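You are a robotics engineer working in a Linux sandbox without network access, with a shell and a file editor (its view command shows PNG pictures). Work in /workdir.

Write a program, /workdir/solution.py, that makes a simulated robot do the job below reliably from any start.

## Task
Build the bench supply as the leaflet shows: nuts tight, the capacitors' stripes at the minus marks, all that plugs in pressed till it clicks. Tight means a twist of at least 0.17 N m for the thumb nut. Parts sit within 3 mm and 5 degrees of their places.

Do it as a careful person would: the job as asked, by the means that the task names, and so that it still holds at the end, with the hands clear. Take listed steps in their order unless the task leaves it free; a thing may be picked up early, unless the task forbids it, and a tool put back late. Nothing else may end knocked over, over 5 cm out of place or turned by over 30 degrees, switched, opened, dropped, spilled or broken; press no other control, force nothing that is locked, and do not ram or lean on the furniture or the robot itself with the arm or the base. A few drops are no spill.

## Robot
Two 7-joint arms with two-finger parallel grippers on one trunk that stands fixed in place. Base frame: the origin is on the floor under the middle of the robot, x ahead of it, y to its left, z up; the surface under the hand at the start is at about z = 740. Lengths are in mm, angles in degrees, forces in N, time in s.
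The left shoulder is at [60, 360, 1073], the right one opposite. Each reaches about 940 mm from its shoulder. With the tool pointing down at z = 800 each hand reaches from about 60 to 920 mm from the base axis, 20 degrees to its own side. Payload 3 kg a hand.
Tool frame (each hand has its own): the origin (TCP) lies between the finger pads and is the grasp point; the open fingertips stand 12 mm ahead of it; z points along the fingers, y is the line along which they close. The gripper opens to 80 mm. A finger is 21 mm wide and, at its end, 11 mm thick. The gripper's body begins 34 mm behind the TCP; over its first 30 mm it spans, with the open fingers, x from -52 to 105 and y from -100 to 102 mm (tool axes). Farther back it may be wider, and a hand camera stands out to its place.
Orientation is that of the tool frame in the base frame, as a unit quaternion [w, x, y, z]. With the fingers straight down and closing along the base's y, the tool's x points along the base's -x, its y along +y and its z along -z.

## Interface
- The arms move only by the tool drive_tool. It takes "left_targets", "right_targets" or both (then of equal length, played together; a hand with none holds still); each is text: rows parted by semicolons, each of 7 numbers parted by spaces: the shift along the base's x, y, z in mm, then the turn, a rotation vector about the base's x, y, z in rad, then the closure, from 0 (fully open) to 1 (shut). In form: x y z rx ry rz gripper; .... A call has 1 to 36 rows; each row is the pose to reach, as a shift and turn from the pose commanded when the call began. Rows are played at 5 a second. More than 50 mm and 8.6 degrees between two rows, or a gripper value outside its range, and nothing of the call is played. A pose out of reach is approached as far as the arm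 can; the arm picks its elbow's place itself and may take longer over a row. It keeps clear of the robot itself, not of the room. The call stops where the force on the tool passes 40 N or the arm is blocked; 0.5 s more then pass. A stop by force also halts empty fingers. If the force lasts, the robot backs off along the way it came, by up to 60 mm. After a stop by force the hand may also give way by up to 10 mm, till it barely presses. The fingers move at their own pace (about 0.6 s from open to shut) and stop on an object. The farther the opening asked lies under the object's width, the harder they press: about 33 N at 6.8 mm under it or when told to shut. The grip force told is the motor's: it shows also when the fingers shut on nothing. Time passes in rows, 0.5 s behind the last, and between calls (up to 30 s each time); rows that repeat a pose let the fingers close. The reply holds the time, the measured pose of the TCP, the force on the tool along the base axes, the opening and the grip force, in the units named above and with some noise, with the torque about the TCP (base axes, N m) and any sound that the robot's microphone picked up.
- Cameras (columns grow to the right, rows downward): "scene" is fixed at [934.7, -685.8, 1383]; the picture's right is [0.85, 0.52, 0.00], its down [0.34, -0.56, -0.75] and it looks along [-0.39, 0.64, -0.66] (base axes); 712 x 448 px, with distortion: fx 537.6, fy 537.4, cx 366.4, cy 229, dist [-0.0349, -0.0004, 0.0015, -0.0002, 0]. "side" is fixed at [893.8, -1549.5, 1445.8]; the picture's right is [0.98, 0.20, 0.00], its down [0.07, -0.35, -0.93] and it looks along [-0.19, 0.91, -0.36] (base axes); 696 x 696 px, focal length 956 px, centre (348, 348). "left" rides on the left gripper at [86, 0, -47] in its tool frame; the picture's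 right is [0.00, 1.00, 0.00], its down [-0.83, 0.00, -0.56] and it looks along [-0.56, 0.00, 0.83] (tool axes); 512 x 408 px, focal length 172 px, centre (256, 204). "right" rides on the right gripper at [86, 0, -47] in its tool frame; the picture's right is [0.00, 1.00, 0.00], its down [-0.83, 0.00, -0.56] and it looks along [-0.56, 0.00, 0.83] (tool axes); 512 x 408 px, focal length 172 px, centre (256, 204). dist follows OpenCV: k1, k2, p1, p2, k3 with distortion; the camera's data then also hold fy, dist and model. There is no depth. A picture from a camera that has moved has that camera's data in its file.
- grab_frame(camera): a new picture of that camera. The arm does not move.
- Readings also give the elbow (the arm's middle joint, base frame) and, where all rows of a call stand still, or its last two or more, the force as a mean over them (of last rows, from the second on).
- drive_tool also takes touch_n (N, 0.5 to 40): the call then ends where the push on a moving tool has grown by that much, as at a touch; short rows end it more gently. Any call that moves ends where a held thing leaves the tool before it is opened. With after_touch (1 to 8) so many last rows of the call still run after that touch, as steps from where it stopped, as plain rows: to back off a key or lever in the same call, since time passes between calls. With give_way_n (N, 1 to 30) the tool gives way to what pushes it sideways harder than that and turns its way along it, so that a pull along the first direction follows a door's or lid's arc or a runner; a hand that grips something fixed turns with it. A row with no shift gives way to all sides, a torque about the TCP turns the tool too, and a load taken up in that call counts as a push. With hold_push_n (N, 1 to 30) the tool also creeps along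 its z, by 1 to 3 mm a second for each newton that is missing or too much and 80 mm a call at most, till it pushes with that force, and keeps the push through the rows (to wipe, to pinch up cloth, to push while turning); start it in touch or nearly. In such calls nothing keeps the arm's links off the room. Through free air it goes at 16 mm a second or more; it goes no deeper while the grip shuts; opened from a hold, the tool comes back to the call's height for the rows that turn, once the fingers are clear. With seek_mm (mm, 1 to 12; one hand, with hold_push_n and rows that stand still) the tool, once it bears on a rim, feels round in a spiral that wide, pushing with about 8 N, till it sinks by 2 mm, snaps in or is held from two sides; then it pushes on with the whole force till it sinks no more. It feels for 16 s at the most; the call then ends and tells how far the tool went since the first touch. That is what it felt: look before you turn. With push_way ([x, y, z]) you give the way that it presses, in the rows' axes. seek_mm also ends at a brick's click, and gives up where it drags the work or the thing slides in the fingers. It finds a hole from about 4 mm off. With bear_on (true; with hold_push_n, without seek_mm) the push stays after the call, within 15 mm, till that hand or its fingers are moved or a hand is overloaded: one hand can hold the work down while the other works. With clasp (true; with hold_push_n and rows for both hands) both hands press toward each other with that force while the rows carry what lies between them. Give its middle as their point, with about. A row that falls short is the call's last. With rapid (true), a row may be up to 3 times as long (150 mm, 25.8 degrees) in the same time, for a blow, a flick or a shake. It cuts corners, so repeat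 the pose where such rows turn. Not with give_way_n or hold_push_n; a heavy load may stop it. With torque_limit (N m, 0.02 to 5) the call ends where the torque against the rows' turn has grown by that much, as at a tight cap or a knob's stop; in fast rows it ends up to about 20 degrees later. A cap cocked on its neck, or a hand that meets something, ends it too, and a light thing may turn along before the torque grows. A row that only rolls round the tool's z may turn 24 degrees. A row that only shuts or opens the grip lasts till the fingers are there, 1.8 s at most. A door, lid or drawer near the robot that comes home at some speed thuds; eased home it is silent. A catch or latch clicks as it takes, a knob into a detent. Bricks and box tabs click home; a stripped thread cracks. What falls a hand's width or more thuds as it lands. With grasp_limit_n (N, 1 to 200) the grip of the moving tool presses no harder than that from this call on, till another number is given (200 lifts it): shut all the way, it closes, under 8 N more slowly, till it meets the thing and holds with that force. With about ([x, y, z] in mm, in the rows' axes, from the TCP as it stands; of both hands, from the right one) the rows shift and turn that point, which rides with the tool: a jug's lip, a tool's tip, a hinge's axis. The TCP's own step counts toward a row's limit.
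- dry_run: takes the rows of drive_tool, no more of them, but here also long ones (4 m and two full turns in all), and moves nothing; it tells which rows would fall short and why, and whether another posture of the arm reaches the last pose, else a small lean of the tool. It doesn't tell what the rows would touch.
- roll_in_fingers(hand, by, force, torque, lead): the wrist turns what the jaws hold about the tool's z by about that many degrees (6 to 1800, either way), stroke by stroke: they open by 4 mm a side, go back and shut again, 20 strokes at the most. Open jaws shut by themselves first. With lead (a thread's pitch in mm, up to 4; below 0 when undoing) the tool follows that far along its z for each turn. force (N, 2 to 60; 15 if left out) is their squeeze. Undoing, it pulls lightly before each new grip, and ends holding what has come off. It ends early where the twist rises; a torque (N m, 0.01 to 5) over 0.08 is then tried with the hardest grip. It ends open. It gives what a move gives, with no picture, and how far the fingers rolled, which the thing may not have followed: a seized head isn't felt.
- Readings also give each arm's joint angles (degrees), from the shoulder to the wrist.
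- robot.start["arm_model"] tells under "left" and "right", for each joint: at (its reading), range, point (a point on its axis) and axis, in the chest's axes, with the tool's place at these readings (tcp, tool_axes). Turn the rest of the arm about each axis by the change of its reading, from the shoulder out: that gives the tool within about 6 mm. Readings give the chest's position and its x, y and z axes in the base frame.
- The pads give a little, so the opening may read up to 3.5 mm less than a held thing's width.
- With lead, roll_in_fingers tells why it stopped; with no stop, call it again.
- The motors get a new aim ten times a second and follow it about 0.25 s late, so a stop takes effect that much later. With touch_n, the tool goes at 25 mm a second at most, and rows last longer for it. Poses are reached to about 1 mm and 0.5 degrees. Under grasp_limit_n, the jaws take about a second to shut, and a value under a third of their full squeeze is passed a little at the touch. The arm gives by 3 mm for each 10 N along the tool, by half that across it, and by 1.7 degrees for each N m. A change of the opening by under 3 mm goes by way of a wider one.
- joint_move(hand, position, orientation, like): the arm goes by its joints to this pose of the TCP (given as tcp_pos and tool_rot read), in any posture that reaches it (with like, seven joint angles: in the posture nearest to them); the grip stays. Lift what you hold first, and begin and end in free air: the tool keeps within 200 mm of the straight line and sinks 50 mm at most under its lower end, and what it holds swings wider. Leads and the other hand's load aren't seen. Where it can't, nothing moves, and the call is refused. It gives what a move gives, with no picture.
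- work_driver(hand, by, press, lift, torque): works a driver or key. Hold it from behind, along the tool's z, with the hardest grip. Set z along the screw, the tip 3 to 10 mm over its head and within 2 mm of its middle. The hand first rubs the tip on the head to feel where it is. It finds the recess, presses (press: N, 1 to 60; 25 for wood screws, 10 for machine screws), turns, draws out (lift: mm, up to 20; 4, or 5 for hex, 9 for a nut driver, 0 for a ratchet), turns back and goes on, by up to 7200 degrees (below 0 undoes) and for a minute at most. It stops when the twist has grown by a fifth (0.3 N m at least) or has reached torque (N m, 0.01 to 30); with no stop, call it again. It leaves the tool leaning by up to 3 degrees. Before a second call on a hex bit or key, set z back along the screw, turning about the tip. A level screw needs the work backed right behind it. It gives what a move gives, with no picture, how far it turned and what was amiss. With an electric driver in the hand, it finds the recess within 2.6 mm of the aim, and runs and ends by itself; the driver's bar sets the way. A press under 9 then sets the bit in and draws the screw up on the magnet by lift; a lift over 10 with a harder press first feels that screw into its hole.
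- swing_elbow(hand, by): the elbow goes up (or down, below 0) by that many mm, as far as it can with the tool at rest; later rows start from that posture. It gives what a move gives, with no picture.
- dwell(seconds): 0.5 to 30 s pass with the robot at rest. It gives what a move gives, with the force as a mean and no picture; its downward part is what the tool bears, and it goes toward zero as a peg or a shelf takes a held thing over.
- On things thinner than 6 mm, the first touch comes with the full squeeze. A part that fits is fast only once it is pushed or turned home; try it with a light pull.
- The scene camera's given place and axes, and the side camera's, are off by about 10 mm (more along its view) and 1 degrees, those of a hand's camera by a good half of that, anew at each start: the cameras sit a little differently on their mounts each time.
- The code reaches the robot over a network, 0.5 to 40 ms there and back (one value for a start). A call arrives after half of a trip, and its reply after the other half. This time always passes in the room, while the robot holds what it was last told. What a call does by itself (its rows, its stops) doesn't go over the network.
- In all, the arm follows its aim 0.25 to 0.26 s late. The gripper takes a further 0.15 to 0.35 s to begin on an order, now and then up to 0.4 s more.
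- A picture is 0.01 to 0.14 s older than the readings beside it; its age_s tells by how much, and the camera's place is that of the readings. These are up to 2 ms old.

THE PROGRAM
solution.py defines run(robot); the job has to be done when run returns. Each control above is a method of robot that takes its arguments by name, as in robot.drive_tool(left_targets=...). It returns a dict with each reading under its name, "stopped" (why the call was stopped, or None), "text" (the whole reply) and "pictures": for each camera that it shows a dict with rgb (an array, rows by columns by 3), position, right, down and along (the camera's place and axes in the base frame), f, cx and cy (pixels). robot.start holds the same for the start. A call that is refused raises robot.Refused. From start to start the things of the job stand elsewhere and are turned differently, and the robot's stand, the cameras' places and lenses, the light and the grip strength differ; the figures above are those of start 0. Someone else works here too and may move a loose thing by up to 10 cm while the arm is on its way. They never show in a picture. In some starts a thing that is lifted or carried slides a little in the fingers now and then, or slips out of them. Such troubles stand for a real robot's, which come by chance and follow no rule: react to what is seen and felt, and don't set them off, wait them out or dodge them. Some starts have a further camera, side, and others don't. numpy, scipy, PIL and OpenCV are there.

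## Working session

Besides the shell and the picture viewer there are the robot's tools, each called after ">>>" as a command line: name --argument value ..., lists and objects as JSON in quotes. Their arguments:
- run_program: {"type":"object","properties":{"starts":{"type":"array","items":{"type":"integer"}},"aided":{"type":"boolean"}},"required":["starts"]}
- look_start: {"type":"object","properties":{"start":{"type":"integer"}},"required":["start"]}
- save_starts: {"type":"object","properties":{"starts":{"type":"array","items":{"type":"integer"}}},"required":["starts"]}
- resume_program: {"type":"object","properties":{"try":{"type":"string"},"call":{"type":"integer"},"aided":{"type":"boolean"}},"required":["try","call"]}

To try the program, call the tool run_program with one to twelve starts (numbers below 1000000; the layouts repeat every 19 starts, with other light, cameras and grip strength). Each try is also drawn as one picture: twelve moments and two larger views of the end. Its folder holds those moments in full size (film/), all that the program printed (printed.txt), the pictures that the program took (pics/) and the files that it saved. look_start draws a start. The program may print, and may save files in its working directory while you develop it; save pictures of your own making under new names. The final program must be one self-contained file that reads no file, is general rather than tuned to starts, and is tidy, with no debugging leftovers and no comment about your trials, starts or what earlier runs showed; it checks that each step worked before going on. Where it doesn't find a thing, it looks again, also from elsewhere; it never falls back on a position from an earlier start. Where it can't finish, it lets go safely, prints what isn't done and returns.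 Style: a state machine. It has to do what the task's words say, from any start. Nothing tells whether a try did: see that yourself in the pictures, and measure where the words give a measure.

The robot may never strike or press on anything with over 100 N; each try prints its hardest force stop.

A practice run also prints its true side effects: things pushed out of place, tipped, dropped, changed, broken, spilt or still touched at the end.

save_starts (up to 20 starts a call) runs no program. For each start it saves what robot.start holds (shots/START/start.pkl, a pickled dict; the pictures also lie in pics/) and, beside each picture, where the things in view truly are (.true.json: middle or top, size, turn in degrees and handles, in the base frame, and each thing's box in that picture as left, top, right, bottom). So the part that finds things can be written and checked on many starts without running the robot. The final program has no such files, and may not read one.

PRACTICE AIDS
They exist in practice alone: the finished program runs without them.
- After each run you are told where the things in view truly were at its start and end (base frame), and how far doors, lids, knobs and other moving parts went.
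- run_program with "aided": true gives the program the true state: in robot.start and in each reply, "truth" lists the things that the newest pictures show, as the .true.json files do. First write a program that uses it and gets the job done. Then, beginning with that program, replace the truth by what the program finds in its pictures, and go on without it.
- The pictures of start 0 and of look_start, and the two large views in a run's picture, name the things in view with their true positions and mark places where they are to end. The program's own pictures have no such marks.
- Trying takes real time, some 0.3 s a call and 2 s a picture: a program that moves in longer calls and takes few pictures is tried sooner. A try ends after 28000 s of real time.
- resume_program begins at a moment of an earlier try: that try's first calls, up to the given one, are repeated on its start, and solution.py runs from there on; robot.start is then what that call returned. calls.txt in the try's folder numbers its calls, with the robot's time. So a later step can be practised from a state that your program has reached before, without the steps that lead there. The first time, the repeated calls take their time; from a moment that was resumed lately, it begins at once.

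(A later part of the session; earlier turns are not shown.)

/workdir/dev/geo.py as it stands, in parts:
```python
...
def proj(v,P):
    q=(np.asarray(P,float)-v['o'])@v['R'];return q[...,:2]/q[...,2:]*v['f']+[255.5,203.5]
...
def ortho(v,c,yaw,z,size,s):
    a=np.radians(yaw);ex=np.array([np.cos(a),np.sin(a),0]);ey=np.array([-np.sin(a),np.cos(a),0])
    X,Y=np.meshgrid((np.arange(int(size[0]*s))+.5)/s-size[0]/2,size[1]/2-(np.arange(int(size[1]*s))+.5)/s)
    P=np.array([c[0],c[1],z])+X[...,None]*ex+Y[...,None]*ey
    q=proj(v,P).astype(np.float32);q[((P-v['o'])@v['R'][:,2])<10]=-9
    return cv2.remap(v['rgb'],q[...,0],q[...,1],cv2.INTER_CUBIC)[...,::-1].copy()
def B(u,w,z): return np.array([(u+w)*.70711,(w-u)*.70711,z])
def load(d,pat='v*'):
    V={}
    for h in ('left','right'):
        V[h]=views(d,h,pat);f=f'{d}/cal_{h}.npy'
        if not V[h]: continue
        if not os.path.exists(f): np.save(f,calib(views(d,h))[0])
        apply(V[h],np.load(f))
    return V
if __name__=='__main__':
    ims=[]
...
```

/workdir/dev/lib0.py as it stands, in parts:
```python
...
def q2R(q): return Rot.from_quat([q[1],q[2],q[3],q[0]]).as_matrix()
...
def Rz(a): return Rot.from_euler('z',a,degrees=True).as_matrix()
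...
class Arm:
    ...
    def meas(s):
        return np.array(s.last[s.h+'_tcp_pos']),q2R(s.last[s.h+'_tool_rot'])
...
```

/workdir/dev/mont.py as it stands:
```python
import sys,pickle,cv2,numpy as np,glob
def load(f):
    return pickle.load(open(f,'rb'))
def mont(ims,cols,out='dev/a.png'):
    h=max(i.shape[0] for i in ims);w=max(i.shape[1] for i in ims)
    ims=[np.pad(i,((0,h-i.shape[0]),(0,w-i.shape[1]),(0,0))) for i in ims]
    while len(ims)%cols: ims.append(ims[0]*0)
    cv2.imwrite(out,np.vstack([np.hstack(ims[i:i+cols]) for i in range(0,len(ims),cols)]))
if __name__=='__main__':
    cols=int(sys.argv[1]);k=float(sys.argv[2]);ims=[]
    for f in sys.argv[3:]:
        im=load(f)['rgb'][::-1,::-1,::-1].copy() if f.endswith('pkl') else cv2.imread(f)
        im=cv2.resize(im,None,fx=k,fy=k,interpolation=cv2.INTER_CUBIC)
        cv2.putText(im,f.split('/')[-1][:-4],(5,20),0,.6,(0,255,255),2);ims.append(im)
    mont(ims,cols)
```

View /workdir/dev/a.png

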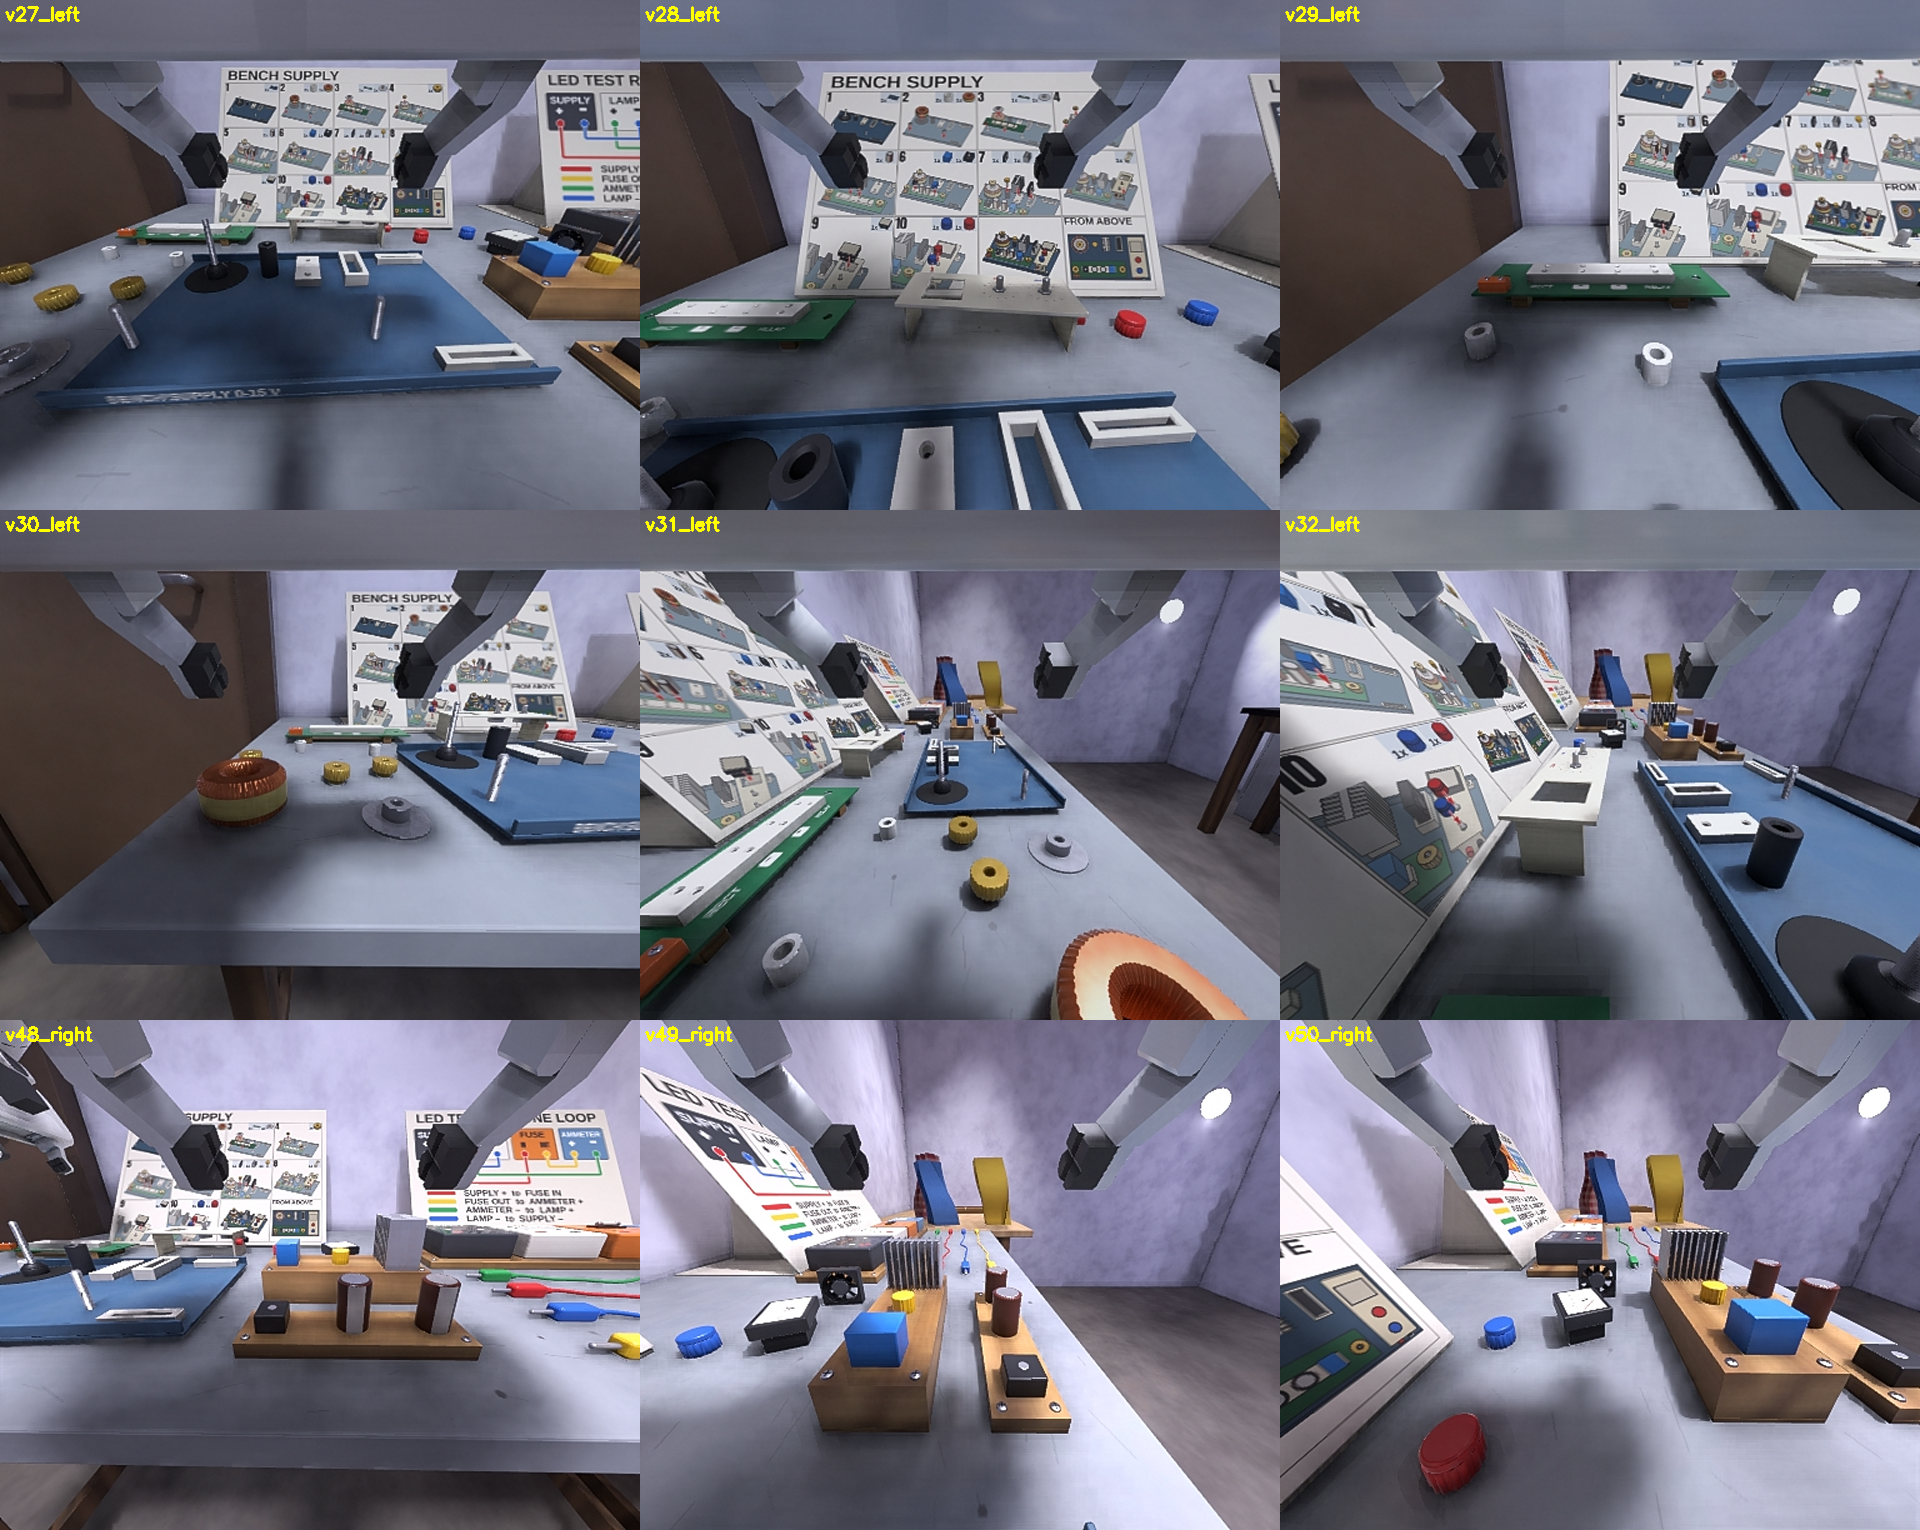

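```bash
cd /workdir
cat > dev/o1.py <<'E'
from geo import *
V=load('runs/007_start1');A={v['name'][:3]:v for h in V for v in V[h]}
def grid(im,size,s,c=(0,0),st=10):
    for x in np.arange(np.ceil((c[0]-size[0]/2)/st)*st,c[0]+size[0]/2,st):
        X=int((x-c[0]+size[0]/2)*s);cv2.line(im,(X,0),(X,8),(0,255,255),1);cv2.putText(im,'%d'%x,(X-10,20),0,.35,(0,255,255),1)
        for y in np.arange(np.ceil((c[1]-size[1]/2)/st)*st,c[1]+size[1]/2,st): cv2.circle(im,(X,int((size[1]/2-y+c[1])*s)),1,(0,0,255),-1)
    for y in np.arange(np.ceil((c[1]-size[1]/2)/st)*st,c[1]+size[1]/2,st):
        Y=int((size[1]/2-y+c[1])*s);cv2.putText(im,'%d'%y,(0,Y+4),0,.35,(0,255,255),1)
    return im
def O(n,org,yaw,c,z,size,s):
    a=np.radians(yaw);p=np.array(org)+[c[0]*np.cos(a)-c[1]*np.sin(a),c[0]*np.sin(a)+c[1]*np.cos(a)]
    im=grid(ortho(A[n],p,yaw,z,size,s),size,s,c);cv2.putText(im,f'{n} z{z}',(30,45),0,.6,(0,255,0),2);return im
if __name__=='__main__':
    C=(598,-62)
    mont([O('v21',C,-41,(45,45),755,(190,90),5),O('v23',C,-41,(-60,45),747,(190,90),5),O('v26',C,-41,(45,-45),752,(190,90),5),O('v24',C,-41,(-60,-45),745,(190,90),5),
      O('v15',(576,187),-45,(0,0),763,(190,90),5),O('v18',B(485,530,0)[:2],-45,(0,0),778,(190,90),5)],2)
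E
cd dev; python3 - <<'E'
import os;os.chdir('/workdir');exec(open('dev/o1.py').read().replace("from geo import *","import sys;sys.path.insert(0,'dev')\nfrom geo import *"))
E
```

```text
(no output)
```

View /workdir/dev/a.png

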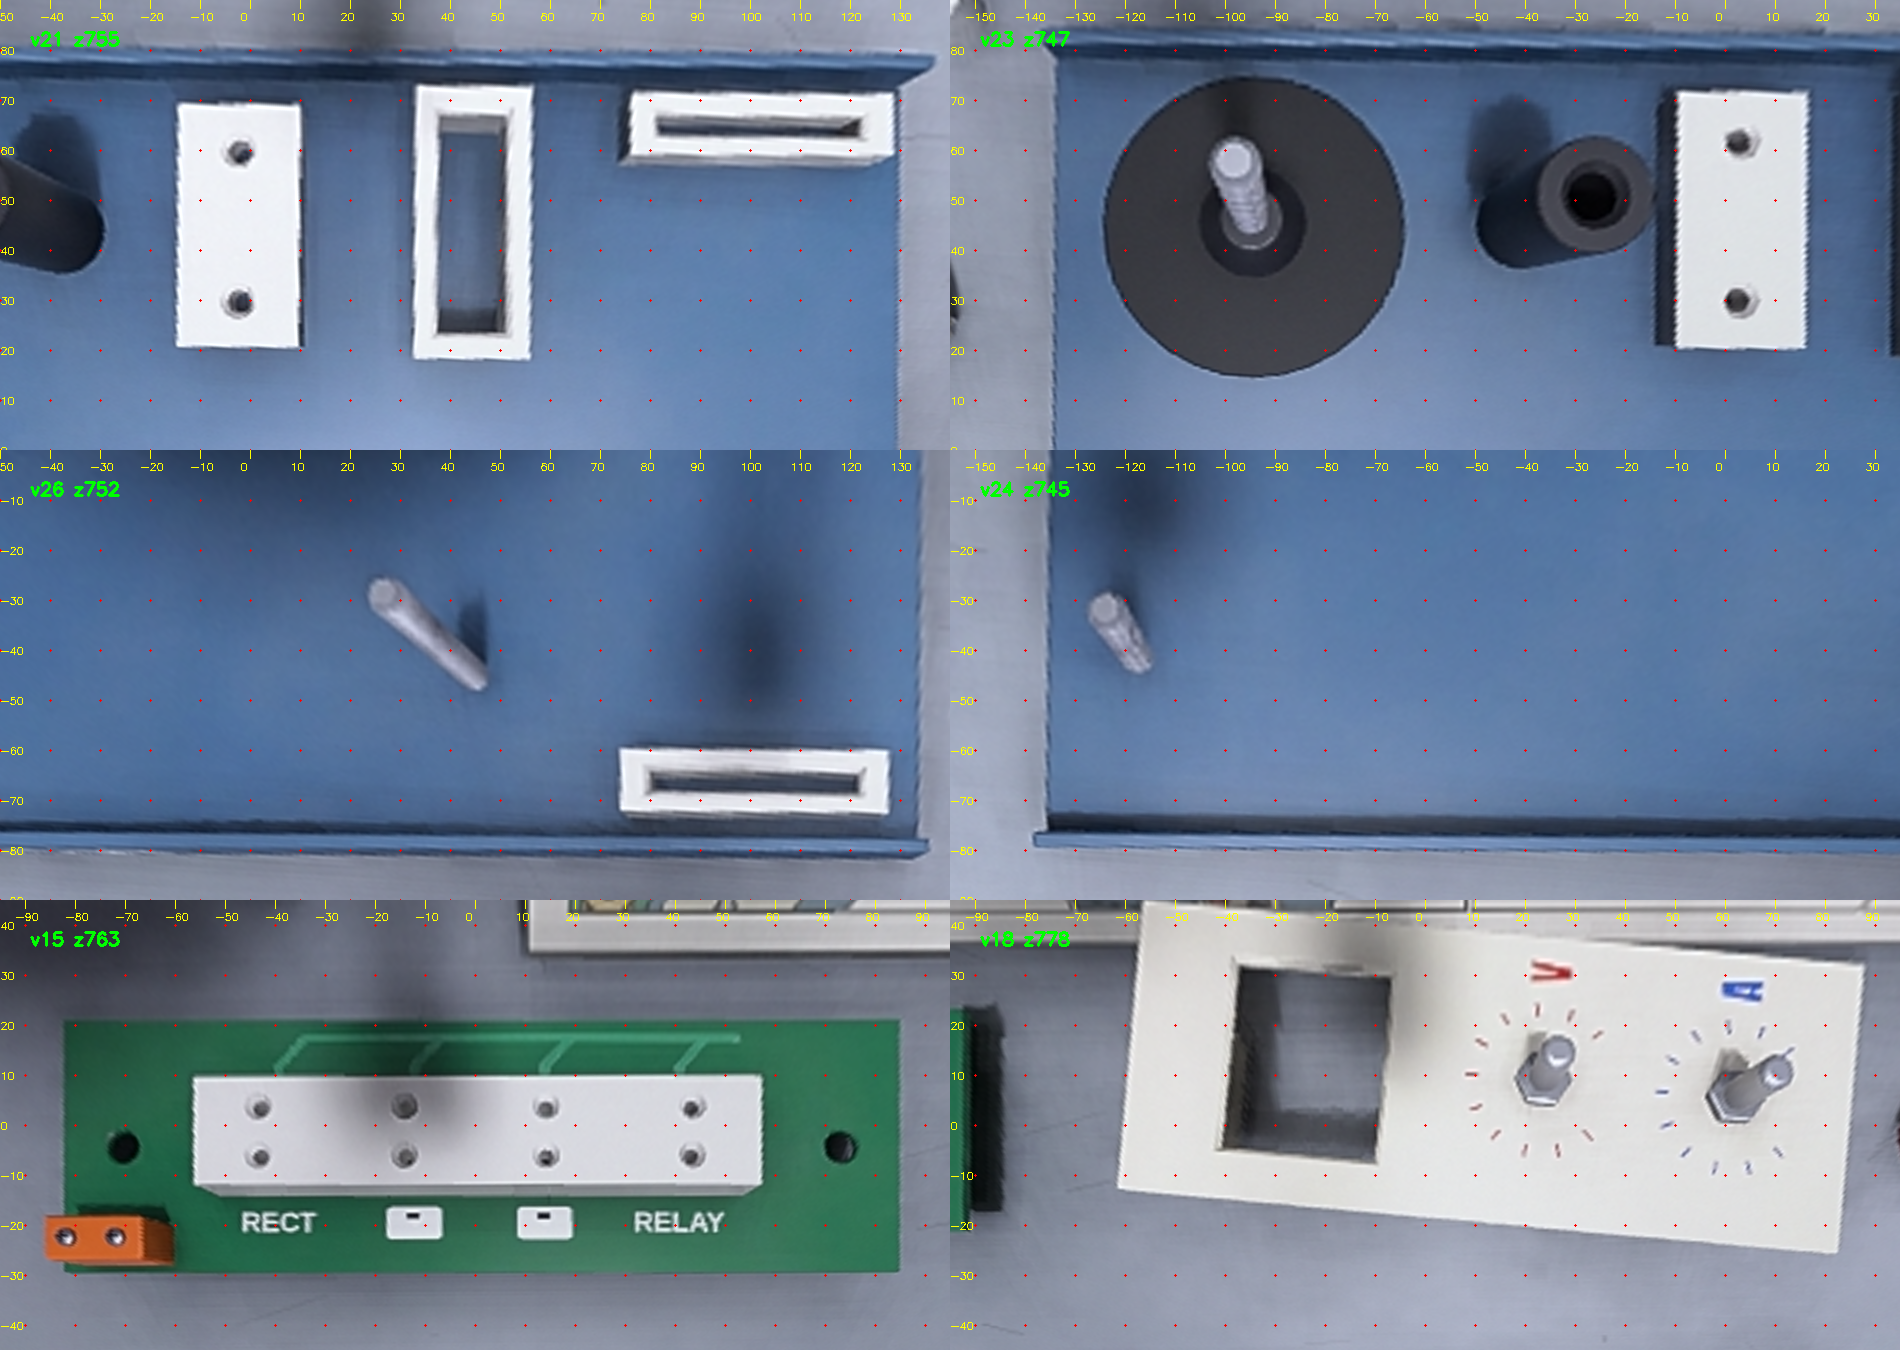

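```bash
cd /workdir; cat > dev/meas.py <<'E'
import sys;sys.path.insert(0,'/workdir/dev')
from geo import *
from lib0 import q2R,Rz
MR=np.array([[0,-.829,-.559],[1,0,0],[0,-.559,.829]])
def hand_mask(v):
    op=v.get('opening') or 80
    Rt=q2R(v['rot']);t=np.array(v['tcp']);m=np.ones((408,512),np.uint8)
    def hull(P):
        P=np.array(P,float)@Rt.T+t;q=proj(v,P);cv2.fillConvexPoly(m,cv2.convexHull(q.round().astype(np.int32)),0)
    for s in (1,-1):
        hull([[x,s*(op/2+y),z] for x in(-12,12) for y,z in[(-1,13),(13,13),(-1,-9),(28,-36),(5,-36),(16,2)]])
    hull([[x,y,z] for x in (-30,30) for y in(-102,102) for z in(-33,-70)])
    return m
def box(cx,cy,sx,sy,z0,z1): return ('box',cx,cy,sx,sy,z0,z1)
def cyl(cx,cy,r,z0,z1): return ('cyl',cx,cy,r,z0,z1)
def rect(cx,cy,sx,sy,z): return ('rect',cx,cy,sx,sy,z)
def circ(cx,cy,r,z): return ('circ',cx,cy,r,z)
def seg(a,b): return ('seg',a,b)
def line(a,b,n):
    a,b=np.array(a,float),np.array(b,float);t=np.linspace(.1,.9,n)[:,None];return a+(b-a)*t,np.tile((b-a)/np.linalg.norm(b-a),(n,1))
def ring(cx,cy,r,z,n):
    a=np.arange(n)*2*np.pi/n;return np.c_[cx+r*np.cos(a),cy+r*np.sin(a),np.full(n,z)],np.c_[-np.sin(a),np.cos(a),0*a]
def edges(M,eye):
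    o=[]
    for k,*a in M:
        if k in('box','rect'):
            cx,cy,sx,sy=a[:4];c=[(cx+i*sx/2,cy+j*sy/2) for i,j in((-1,-1),(1,-1),(1,1),(-1,1))]
            for z in a[4:]:
                for i in range(4): o.append(line((*c[i],z),(*c[i-1],z),14))
            if k=='box':
                for i in range(4): o.append(line((*c[i],a[4]),(*c[i],a[5]),4))
        elif k=='circ': o.append(ring(*a,28))
        elif k=='seg': o.append(line(*a,14))
        elif k=='cyl':
            cx,cy,r,z0,z1=a;o+=[ring(cx,cy,r,z0,28),ring(cx,cy,r,z1,28)]
            d=eye[:2]-[cx,cy];b=np.arctan2(d[1],d[0]);h=np.arccos(min(1,r/np.hypot(*d)))
            for s in(1,-1):
                p=(cx+r*np.cos(b+s*h),cy+r*np.sin(b+s*h));o.append(line((*p,z0),(*p,z1),8))
    return np.vstack([p for p,t in o]),np.vstack([t for p,t in o])
def hidden(M,P,eye,eps=.25):
    D=eye-P;D=D/np.linalg.norm(D,axis=1,keepdims=True);D[abs(D)<1e-9]=1e-9;h=np.zeros(len(P),bool)
    for k,*a in M:
        if k=='box':
            lo=np.array([a[0]-a[2]/2,a[1]-a[3]/2,a[4]])+eps;hi=np.array([a[0]+a[2]/2,a[1]+a[3]/2,a[5]])-eps
            t1,t2=(lo-P)/D,(hi-P)/D;h|=np.maximum(np.minimum(t1,t2).max(1),0)<np.maximum(t1,t2).min(1)
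        elif k=='cyl':
            q=P[:,:2]-a[:2];A=(D[:,:2]**2).sum(1);b=(q*D[:,:2]).sum(1);disc=b*b-A*((q*q).sum(1)-(a[2]-eps)**2);s=np.sqrt(np.maximum(disc,0))
            t1,t2=(a[3]+eps-P[:,2])/D[:,2],(a[4]-eps-P[:,2])/D[:,2]
            h|=(disc>0)&(np.maximum(np.maximum((-b-s)/A,np.minimum(t1,t2)),0)<np.minimum((-b+s)/A,np.maximum(t1,t2)))
    return h
def search(v,q,n,r):
    s=np.arange(-r-1.5,r+1.6,.5);t=np.c_[-n[:,1],n[:,0]];pr=0
    for k in(-1,0,1):
        g=(q+k*t)[:,None]+s[None,:,None]*n[:,None];g=g.astype(np.float32);pr=pr+cv2.remap(v['im'],g[...,0],g[...,1],cv2.INTER_CUBIC)/3
    G=np.linalg.norm(pr[:,3:]-pr[:,:-3],axis=2);sc=(s[3:]+s[:-3])/2
    pk=(G[:,1:-1]>=G[:,2:])&(G[:,1:-1]>=G[:,:-2]);i=(np.sqrt(G[:,1:-1])*pk*np.exp(-.5*(sc[1:-1]/r)**2)).argmax(1)+1;j=np.arange(len(q))
    a,b,c=G[j,i-1],G[j,i],G[j,i+1];return sc[i]+.25*(a-c)/np.minimum(a-2*b+c,-1e-6),b*pk[j,i-1]
def world(p,P): return P@Rz(p['yaw']).T+[p['x'],p['y'],740]
def fit(model,p,free,V,radii=(5,4,3,2,1.5,1.5,1.5),far=260,show=None):
    p=dict(p);free=free.split();p0=dict(p)
    for v in V:
        if 'im' not in v: v['im']=v['rgb'].astype(np.float32);v['m']=hand_mask(v)
    for r in radii:
        Js=[];es=[];ws=[];dbg=[]
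        for v in V:
            eye=(v['o']-[p['x'],p['y'],740])@Rz(p['yaw']);M=model(p);P,T=edges(M,eye);W=world(p,P)
            d=(W-v['o'])@v['R'][:,2];q=proj(v,W);ok=(d>30)&(np.linalg.norm(W-v['o'],axis=1)<far)&(q[:,0]>8)&(q[:,0]<503)&(q[:,1]>8)&(q[:,1]<399)&~hidden(M,P,eye)
            ok[ok]=v['m'][q[ok,1].astype(int),q[ok,0].astype(int)]>0
            t=proj(v,world(p,P+T*.1))-q;l=np.linalg.norm(t,axis=1);ok&=l>.02
            if ok.sum()<5: continue
            t=t[ok]/l[ok,None];n=np.c_[t[:,1],-t[:,0]];q=q[ok]
            e,g=search(v,q,n,r);J=[]
            for k in free:
                pp=dict(p);pp[k]+=.01;P2,_=edges(model(pp),eye);J.append(((proj(v,world(pp,P2[ok]))-q)*n).sum(1)/.01)
            Js.append(np.array(J).T);es.append(e);ws.append(np.clip((g-8)/25,0,1));dbg.append((v,q,q+n*e[:,None],g))
        J,e,w=np.vstack(Js),np.concatenate(es),np.concatenate(ws);dx=np.zeros(len(free))
        for _ in range(6):
            ww=w/(1+((e-J@dx)/(r*.3))**2)**2;H=J.T@(J*ww[:,None])+np.eye(len(free))*.3;dx=np.linalg.solve(H,J.T@(ww*e))
        for k,d in zip(free,dx): p[k]+=d
    sd=np.sqrt(np.diag(np.linalg.inv(H)))*.5
    print(' '.join(f'{k}={p[k]:.2f}'+('?' if s>.15 else '') for k,s in zip(free,sd)),'| n',len(e),'inl %.2f'%((abs(e)<.6)&(w>0)).mean())
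    if show:
        dbg.sort(key=lambda d:-len(d[1])*np.ptp(d[1],axis=0).max());ims=[]
        for v,q,f,g in dbg[:show]:
            lo=np.maximum(q.min(0)-8,0).astype(int);hi=(q.max(0)+8).astype(int);k=min(620/(hi-lo)[0],450/(hi-lo)[1])
            im=cv2.resize(v['rgb'][lo[1]:hi[1],lo[0]:hi[0],::-1],None,fx=k,fy=k,interpolation=cv2.INTER_CUBIC)
            for a in q: cv2.circle(im,tuple(((a-lo+.5)*k-.5).round().astype(int).tolist()),1,(0,0,255),-1)
            ims.append(im[::-1,::-1].copy())
        SH.extend(ims)
    return p
SH=[]
def chassis(p):
    g=lambda k:p[k]
    return [box(0,0,270,154,0,g('t')),box(0,78.75,270,2.5,0,g('rim')),box(0,-78.75,270,2.5,0,g('rim')),
      circ(g('px'),g('py'),g('pr'),g('pz')),cyl(g('px'),g('py'),g('sr'),20,g('sz')),cyl(g('fx'),g('fy'),g('fr'),g('t'),g('fz')),circ(g('fx'),g('fy'),g('fi'),g('fz')),
      box(g('hx'),g('hy'),g('hw'),g('hl'),g('t'),g('hz')),circ(g('hx'),g('hy')+g('hp'),g('hr'),g('hz')),circ(g('hx'),g('hy')-g('hp'),g('hr'),g('hz')),
      box(g('nx'),g('ny'),g('nw'),g('nl'),g('t'),g('nz')),rect(g('nx'),g('ny'),g('niw'),g('nil'),g('nz')),
      box(g('qx'),g('qy1'),g('qw'),g('ql'),g('t'),g('qz')),rect(g('qx'),g('qy1'),g('qiw'),g('qil'),g('qz')),
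      box(g('qx'),g('qy2'),g('qw'),g('ql'),g('t'),g('qz')),rect(g('qx'),g('qy2'),g('qiw'),g('qil'),g('qz')),
      cyl(g('ax'),g('ay'),g('ar'),g('t'),g('az')),cyl(g('bx'),g('by'),g('ar'),g('t'),g('az'))]
CH=dict(t=4,rim=12,px=-94,py=45,pr=30,pz=6,sr=3,sz=69,fx=-40,fy=45,fr=8.5,fz=34,fi=4.5,hx=-2,hy=45,hw=26,hl=50,hz=13,hp=15,hr=3,nx=44,ny=45,nw=24,nl=55,nz=17,niw=14,nil=44,qx=102,qy1=65.5,qy2=-65.5,qw=54,ql=14,qz=12,qiw=43,qil=6,ax=-118,ay=-43,bx=42,by=-43,ar=2.7,az=39)
def board(p):
    g=lambda k:p[k]
    return [box(0,0,186,56,12,g('t')),box(g('sx'),g('sy'),g('sw'),g('sl'),g('t'),g('sz')),circ(g('h1'),g('hy'),g('hr'),g('t')),circ(g('h2'),g('hy'),g('hr'),g('t')),box(g('ox'),g('oy'),g('ow'),g('ol'),g('t'),g('oz'))]+[circ(g('c%d'%i),g('cy')+s*g('cp'),g('cr'),g('sz')) for i in range(4) for s in(1,-1)]
BD=dict(t=14,sx=0,sy=0,sw=115,sl=22,sz=22,h1=-80,h2=80,hy=0,hr=3.5,ox=-80,oy=-22,ow=20,ol=9,oz=23,c0=-43,c1=-14,c2=14,c3=43,cy=0,cp=5,cr=2.6)
if __name__=='__main__':
  for s,C in((1,(598,-62,-41)),(15,(607,-68,-51))):
    V=load(f'runs/007_start{s}');A=V['left']+V['right']
    p=dict(CH,x=C[0],y=C[1],yaw=C[2]);p=fit(chassis,p,'x y yaw',A);p=fit(chassis,p,'x y yaw '+' '.join(CH),A,show=3)
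    p=dict(BD,x=576,y=187,yaw=-45);p=fit(board,p,'x y yaw '+' '.join(BD),A,show=3*(s==1))
  mont(SH,3)
E
python3 dev/meas.py
```

```text
x=598.32 y=-61.56 yaw=-41.05 | n 19324 inl 0.33
x=597.97 y=-62.12 yaw=-41.37 t=8.00 rim=16.05 px=-94.72 py=44.13 pr=30.04 pz=7.87 sr=1.88 sz=67.47 fx=-41.57 fy=45.08 fr=8.90 fz=34.84 fi=4.91 hx=-2.73 hy=44.98 hw=24.38 hl=48.32 hz=15.45 hp=14.65 hr=2.33 nx=43.14 ny=44.99 nw=22.26 nl=52.26 nz=20.29 niw=13.37 nil=42.24 qx=100.85 qy1=66.15 qy2=-65.45 qw=52.32 ql=12.26 qz=15.84 qiw=41.21 qil=4.08 ax=-117.34 ay=-43.03 bx=42.60 by=-42.67 ar=2.27 az=40.60 | n 19467 inl 0.59
x=576.19 y=186.63 yaw=-44.97 t=12.62 sx=-0.09 sy=0.16 sw=116.12 sl=22.27 sz=20.44 h1=-79.98 h2=80.10 hy=-0.18 hr=3.49 ox=-77.84 oy=-22.08 ow=20.02 ol=8.73 oz=21.37 c0=-44.53 c1=-14.57 c2=14.40 c3=44.22 cy=-0.63 cp=5.01 cr=1.65 | n 7407 inl 0.73
x=607.84 y=-67.54 yaw=-51.05 | n 19117 inl 0.33
x=607.41 y=-67.78 yaw=-51.27 t=8.43 rim=16.11 px=-94.79 py=44.17 pr=29.89? pz=8.17? sr=1.98 sz=67.89 fx=-41.77 fy=45.03 fr=8.70 fz=35.53 fi=5.19 hx=-2.83 hy=45.05 hw=24.62 hl=48.57 hz=15.65 hp=14.84 hr=2.13 nx=42.82 ny=44.80 nw=21.94 nl=52.67 nz=20.80 niw=13.03 nil=41.67 qx=100.71 qy1=65.66 qy2=-66.55 qw=51.96 ql=11.94 qz=16.14 qiw=41.25 qil=3.94 ax=-116.67 ay=-43.00 bx=43.18 by=-43.17 ar=2.21 az=40.82 | n 18639 inl 0.59
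x=576.81 y=187.51 yaw=-45.04 t=12.81 sx=-0.09 sy=0.18 sw=116.45 sl=22.39 sz=20.82 h1=-79.67 h2=79.91 hy=-0.15 hr=3.36 ox=-78.02 oy=-22.79 ow=20.15 ol=10.14 oz=21.56 c0=-44.72 c1=-14.62 c2=14.28 c3=44.07 cy=-0.72 cp=4.98 cr=1.81 | n 7449 inl 0.72
```

View /workdir/dev/a.png

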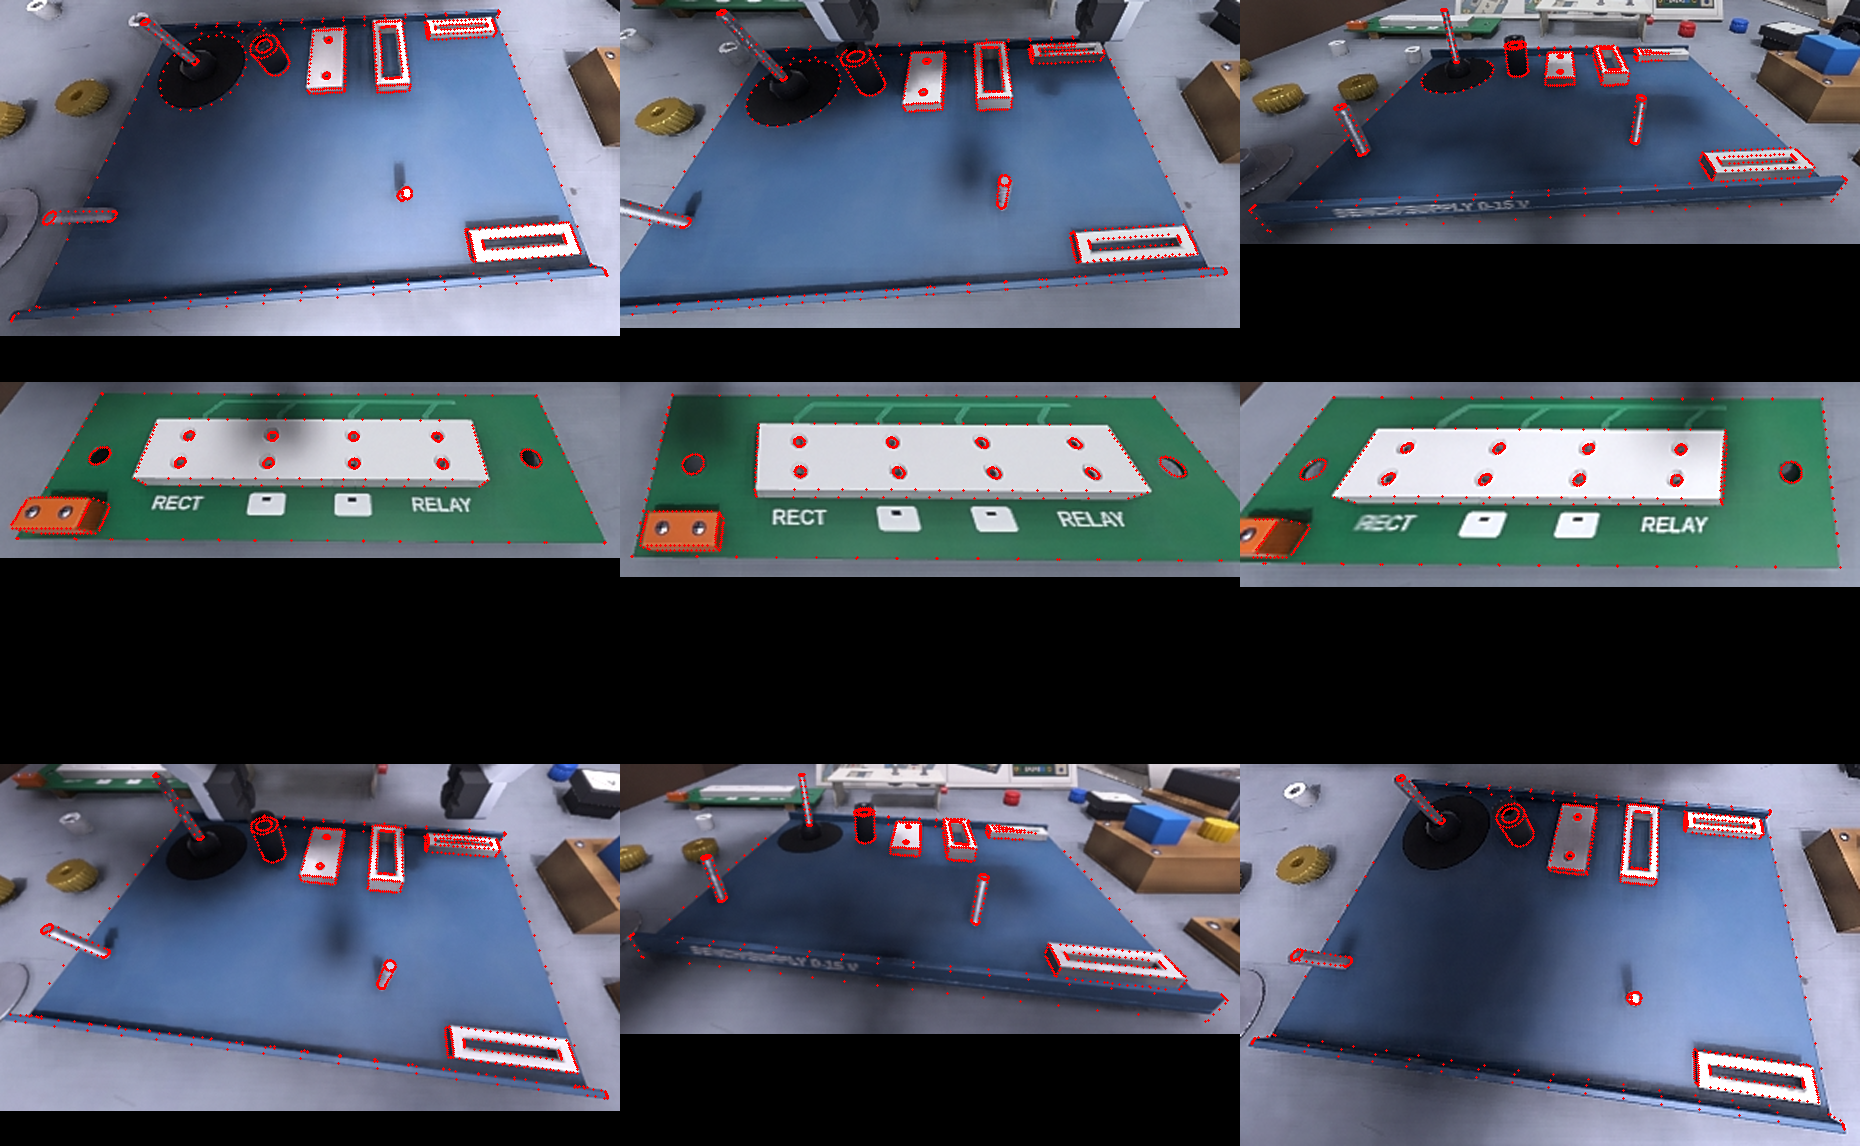

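```bash
cd /workdir; cat > dev/meas2.py <<'E'
from meas import *
import meas
def chassis(p):
    g=lambda k:p[k]
    return [box(0,0,270,154,g('t0'),g('t')),box(0,80-g('rw')/2,270,g('rw'),g('t0'),g('rim')),box(0,-80+g('rw')/2,270,g('rw'),g('t0'),g('rim')),
      circ(g('px'),g('py'),g('pr'),g('pz')),cyl(g('px'),g('py'),g('sr'),24,g('sz')),cyl(g('fx'),g('fy'),g('fr'),g('t'),g('fz')),circ(g('fx'),g('fy'),g('fi'),g('fz')),
      box(g('hx'),g('hy'),g('hw'),g('hl'),g('t'),g('hz')),
      box(g('nx'),g('ny'),g('nw'),g('nl'),g('t'),g('nz')),rect(g('nx'),g('ny'),g('niw'),g('nil'),g('nz')-1),
      box(g('qx'),g('qy1'),g('qw'),g('ql'),g('t'),g('qz')),rect(g('qx'),g('qy1'),g('qiw'),g('qil'),g('qz')-1),
      box(g('qx2'),g('qy2'),g('qw'),g('ql'),g('t'),g('qz')),rect(g('qx2'),g('qy2'),g('qiw'),g('qil'),g('qz')-1),
      cyl(g('ax'),g('ay'),g('ar'),g('t'),g('az')),cyl(g('bx'),g('by'),g('ar'),g('t'),g('az'))]
CH=dict(t0=5,t=8,rw=2,rim=16,px=-95,py=45,pr=30,pz=9,sr=3,sz=68,fx=-42,fy=45,fr=9,fz=35,fi=5,hx=-3,hy=45,hw=24,hl=48,hz=16,nx=43,ny=45,nw=22,nl=52,nz=20,niw=13,nil=42,qx=101,qx2=101,qy1=66,qy2=-66,qw=52,ql=12,qz=16,qiw=41,qil=4,ax=-117,ay=-43,bx=43,by=-43,ar=2.6,az=41)
if __name__=='__main__':
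  for s,C in((1,(598,-62,-41.3)),(15,(607.4,-67.8,-51.3))):
    V=load(f'runs/007_start{s}');A=V['left']+V['right']
    p=dict(CH,x=C[0],y=C[1],yaw=C[2]);p=fit(chassis,p,'x y yaw',A,(3,2,1.5))
    fit(chassis,p,'x y yaw '+' '.join(CH),V['left'],(2,1.5,1.5,1.5),far=200)
    fit(chassis,p,'x y yaw '+' '.join(CH),V['right'],(2,1.5,1.5,1.5),far=230)
    meas.world=lambda p,P: P@Rz(p['yaw']).T+[p['x'],p['y'],740+p.get('dz',0)]
    p['dz']=0
    for i in (3,5,6,7,8,19,20,21,22,23,24,25,36,37,38): print(A[i]['name'],end=' ');fit(chassis,p,'x y yaw dz',[A[i]],(2,1.5,1.5),far=300)
E
python3 dev/meas2.py
```

```text
x=598.04 y=-62.14 yaw=-41.34 | n 15767 inl 0.53
x=597.79 y=-62.11 yaw=-41.43 t0=5.65 t=7.90 rw=2.80 rim=16.36 px=-94.54 py=44.11 pr=30.06 pz=7.83 sr=3.01 sz=68.26 fx=-41.34 fy=45.05 fr=8.91 fz=35.03 fi=5.16 hx=-2.58 hy=45.11 hw=24.21 hl=48.34 hz=15.59 nx=43.37 ny=45.05 nw=22.24 nl=52.21 nz=20.54 niw=13.00? nil=42.00? qx=101.33 qx2=101.35 qy1=66.20 qy2=-65.85 qw=52.36 ql=12.15 qz=15.19 qiw=41.00? qil=4.00? ax=-116.80 ay=-43.31 bx=43.88 by=-42.34 ar=2.46 az=40.33 | n 6048 inl 0.67
x=598.36 y=-61.64 yaw=-41.42 t0=6.85 t=8.83 rw=2.74 rim=17.41 px=-95.35? py=44.08 pr=29.89? pz=9.09? sr=3.04 sz=68.11? fx=-42.65? fy=44.96 fr=8.43 fz=34.90? fi=3.88? hx=-3.64 hy=45.70 hw=24.45 hl=48.59? hz=16.23? nx=42.67 ny=45.69 nw=22.28 nl=52.49 nz=21.29 niw=13.00? nil=42.00? qx=100.71 qx2=100.86 qy1=66.03 qy2=-65.91 qw=52.55 ql=12.24 qz=16.43 qiw=41.00? qil=4.00? ax=-117.22? ay=-43.18 bx=42.66 by=-43.30 ar=2.45 az=41.50? | n 3400 inl 0.74
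v04_left x=598.37 y=-62.02 yaw=-41.28 dz=-0.56 | n 505 inl 0.68
v06_left x=598.24 y=-62.26 yaw=-41.40 dz=-0.27 | n 534 inl 0.70
v07_left x=598.07 y=-62.01 yaw=-41.43 dz=-0.23 | n 927 inl 0.72
v08_left x=597.49 y=-62.11 yaw=-41.32 dz=-0.13 | n 802 inl 0.72
v09_left x=597.93 y=-62.29 yaw=-41.33 dz=-0.14 | n 725 inl 0.73
v20_left x=597.95 y=-62.00 yaw=-41.49 dz=-0.62 | n 423 inl 0.73
v21_left x=598.16 y=-62.57 yaw=-41.49 dz=0.05 | n 538 inl 0.74
v22_left x=598.42 y=-62.43 yaw=-41.46 dz=-0.04 | n 558 inl 0.66
v23_left x=598.16 y=-62.46 yaw=-41.45 dz=-0.46 | n 495 inl 0.62
v24_left x=598.21 y=-62.10 yaw=-41.41 dz=-0.51 | n 763 inl 0.65
v25_left x=597.87 y=-62.22 yaw=-41.43 dz=0.03 | n 806 inl 0.66
v26_left x=598.22 y=-62.41 yaw=-41.37 dz=-0.36 | n 660 inl 0.72
v37_right x=598.50 y=-61.04 yaw=-41.35 dz=1.58 | n 866 inl 0.69
v38_right x=597.98 y=-61.27 yaw=-41.38 dz=1.12 | n 857 inl 0.69
v39_right x=598.59 y=-61.63 yaw=-41.42 dz=1.41 | n 814 inl 0.79
x=607.43 y=-67.90 yaw=-51.27 | n 15705 inl 0.51
x=607.75 y=-68.07 yaw=-51.29 t0=5.26 t=8.28 rw=2.86 rim=16.46 px=-95.16 py=44.03 pr=29.92 pz=8.22 sr=3.01 sz=67.10 fx=-42.14 fy=44.89 fr=8.76 fz=35.44 fi=5.17 hx=-3.22 hy=45.11 hw=24.52 hl=48.41 hz=15.81 nx=42.75 ny=45.08 nw=22.35 nl=52.37 nz=20.71 niw=13.00? nil=42.00? qx=100.80 qx2=100.76 qy1=66.33 qy2=-65.87 qw=52.53 ql=12.28 qz=15.52 qiw=41.00? qil=4.00? ax=-117.25 ay=-43.03 bx=42.99 by=-42.94 ar=2.63 az=39.98 | n 6090 inl 0.66
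x=606.50 y=-67.97 yaw=-51.20 t0=6.68 t=9.36 rw=2.62 rim=17.59 px=-95.25? py=44.32 pr=29.91? pz=9.05? sr=2.83 sz=67.34? fx=-41.66? fy=45.46? fr=8.90 fz=34.47? fi=5.16? hx=-2.92 hy=45.10 hw=24.21? hl=48.33? hz=16.91? nx=42.99 ny=45.20 nw=22.13 nl=52.20 nz=21.42 niw=13.00? nil=42.00? qx=101.09 qx2=100.96 qy1=66.15 qy2=-66.01 qw=52.20 ql=12.13 qz=16.92 qiw=41.00? qil=4.00? ax=-116.59? ay=-42.77 bx=43.19 by=-42.52 ar=2.59 az=41.16? | n 3486 inl 0.80
v04_left x=607.10 y=-67.68 yaw=-51.15 dz=0.39 | n 521 inl 0.60
v06_left x=607.59 y=-67.81 yaw=-51.29 dz=0.15 | n 522 inl 0.64
v07_left x=607.76 y=-67.67 yaw=-51.21 dz=-0.06 | n 912 inl 0.70
v08_left x=607.85 y=-67.92 yaw=-51.06 dz=0.14 | n 767 inl 0.62
v09_left x=607.71 y=-68.26 yaw=-51.24 dz=-0.00 | n 718 inl 0.66
v20_left x=607.46 y=-67.93 yaw=-51.27 dz=0.13 | n 477 inl 0.70
v21_left x=607.82 y=-67.64 yaw=-51.33 dz=0.20 | n 557 inl 0.60
v22_left x=608.02 y=-67.92 yaw=-51.31 dz=0.23 | n 546 inl 0.58
v23_left x=607.87 y=-67.96 yaw=-51.22 dz=-0.06 | n 435 inl 0.57
v24_left x=607.81 y=-67.59 yaw=-51.28 dz=-0.18 | n 684 inl 0.64
v25_left x=607.12 y=-67.98 yaw=-51.19 dz=0.09 | n 857 inl 0.59
v26_left x=607.64 y=-67.93 yaw=-51.21 dz=-0.25 | n 740 inl 0.64
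v37_right x=606.71 y=-68.07 yaw=-51.09 dz=1.07 | n 827 inl 0.71
v38_right x=606.63 y=-67.92 yaw=-51.28 dz=0.98 | n 874 inl 0.68
v39_right x=606.52 y=-68.08 yaw=-51.22 dz=1.30 | n 803 inl 0.79
```

```bash
cd /workdir; cat > dev/crop.py <<'E'
import sys;sys.path.insert(0,'/workdir/dev')
from geo import *
def look_at(v,c,r,n=380):
    """virtual pinhole aimed at c, upright"""
    c=np.array(c,float);d=c-v['o'];D=np.linalg.norm(d);d/=D;x=np.cross(d,[0,0,1]);x/=np.linalg.norm(x);y=np.cross(d,x)
    s=(np.arange(n)+.5)/n*2*r-r;P=c+s[None,:,None]*x+s[:,None,None]*y;q=proj(v,P).astype(np.float32)
    im=cv2.remap(v['rgb'],q[...,0],q[...,1],cv2.INTER_CUBIC)[...,::-1].copy()
    cv2.putText(im,v['name']+' el%.0f r%d'%(np.degrees(np.arcsin(-d[2])),r),(5,15),0,.5,(0,255,255),1);return im
if __name__=='__main__':
    V=load('runs/007_start1');A={v['name'][:3]:v for h in V for v in V[h]}
    P=B(495,535,765)
    ims=[look_at(A['v28'],P,85),look_at(A['v32'],B(440,540,760),45),look_at(A['v18'],B(508,539,778),14),look_at(A['v19'],B(547,536,778),14),look_at(A['v28'],B(547,536,778),18),
      look_at(A['v46'],B(570,530,762),40),look_at(A['v50'],B(725,492,752),35),look_at(A['v49'],B(725,492,752),35),look_at(A['v50'],B(622,532,747),16),look_at(A['v46'],B(622,532,747),16),
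      look_at(A['v31'],[443,91,748],18),look_at(A['v30'],[427,25,746],28),look_at(A['v29'],[538,110,747],14),look_at(A['v30'],[364,108,755],36),look_at(A['v31'],[556,35,765],45),
      look_at(A['v48'],[732,-286,765],28),look_at(A['v49'],[694,-248,758],22),look_at(A['v50'],[786,-228,778],22),look_at(A['v50'],[824,-265,791],36),look_at(A['v50'],[901,-216,760],28)]
    mont(ims,5)
E
python3 dev/crop.py
```

```text
(no output)
```

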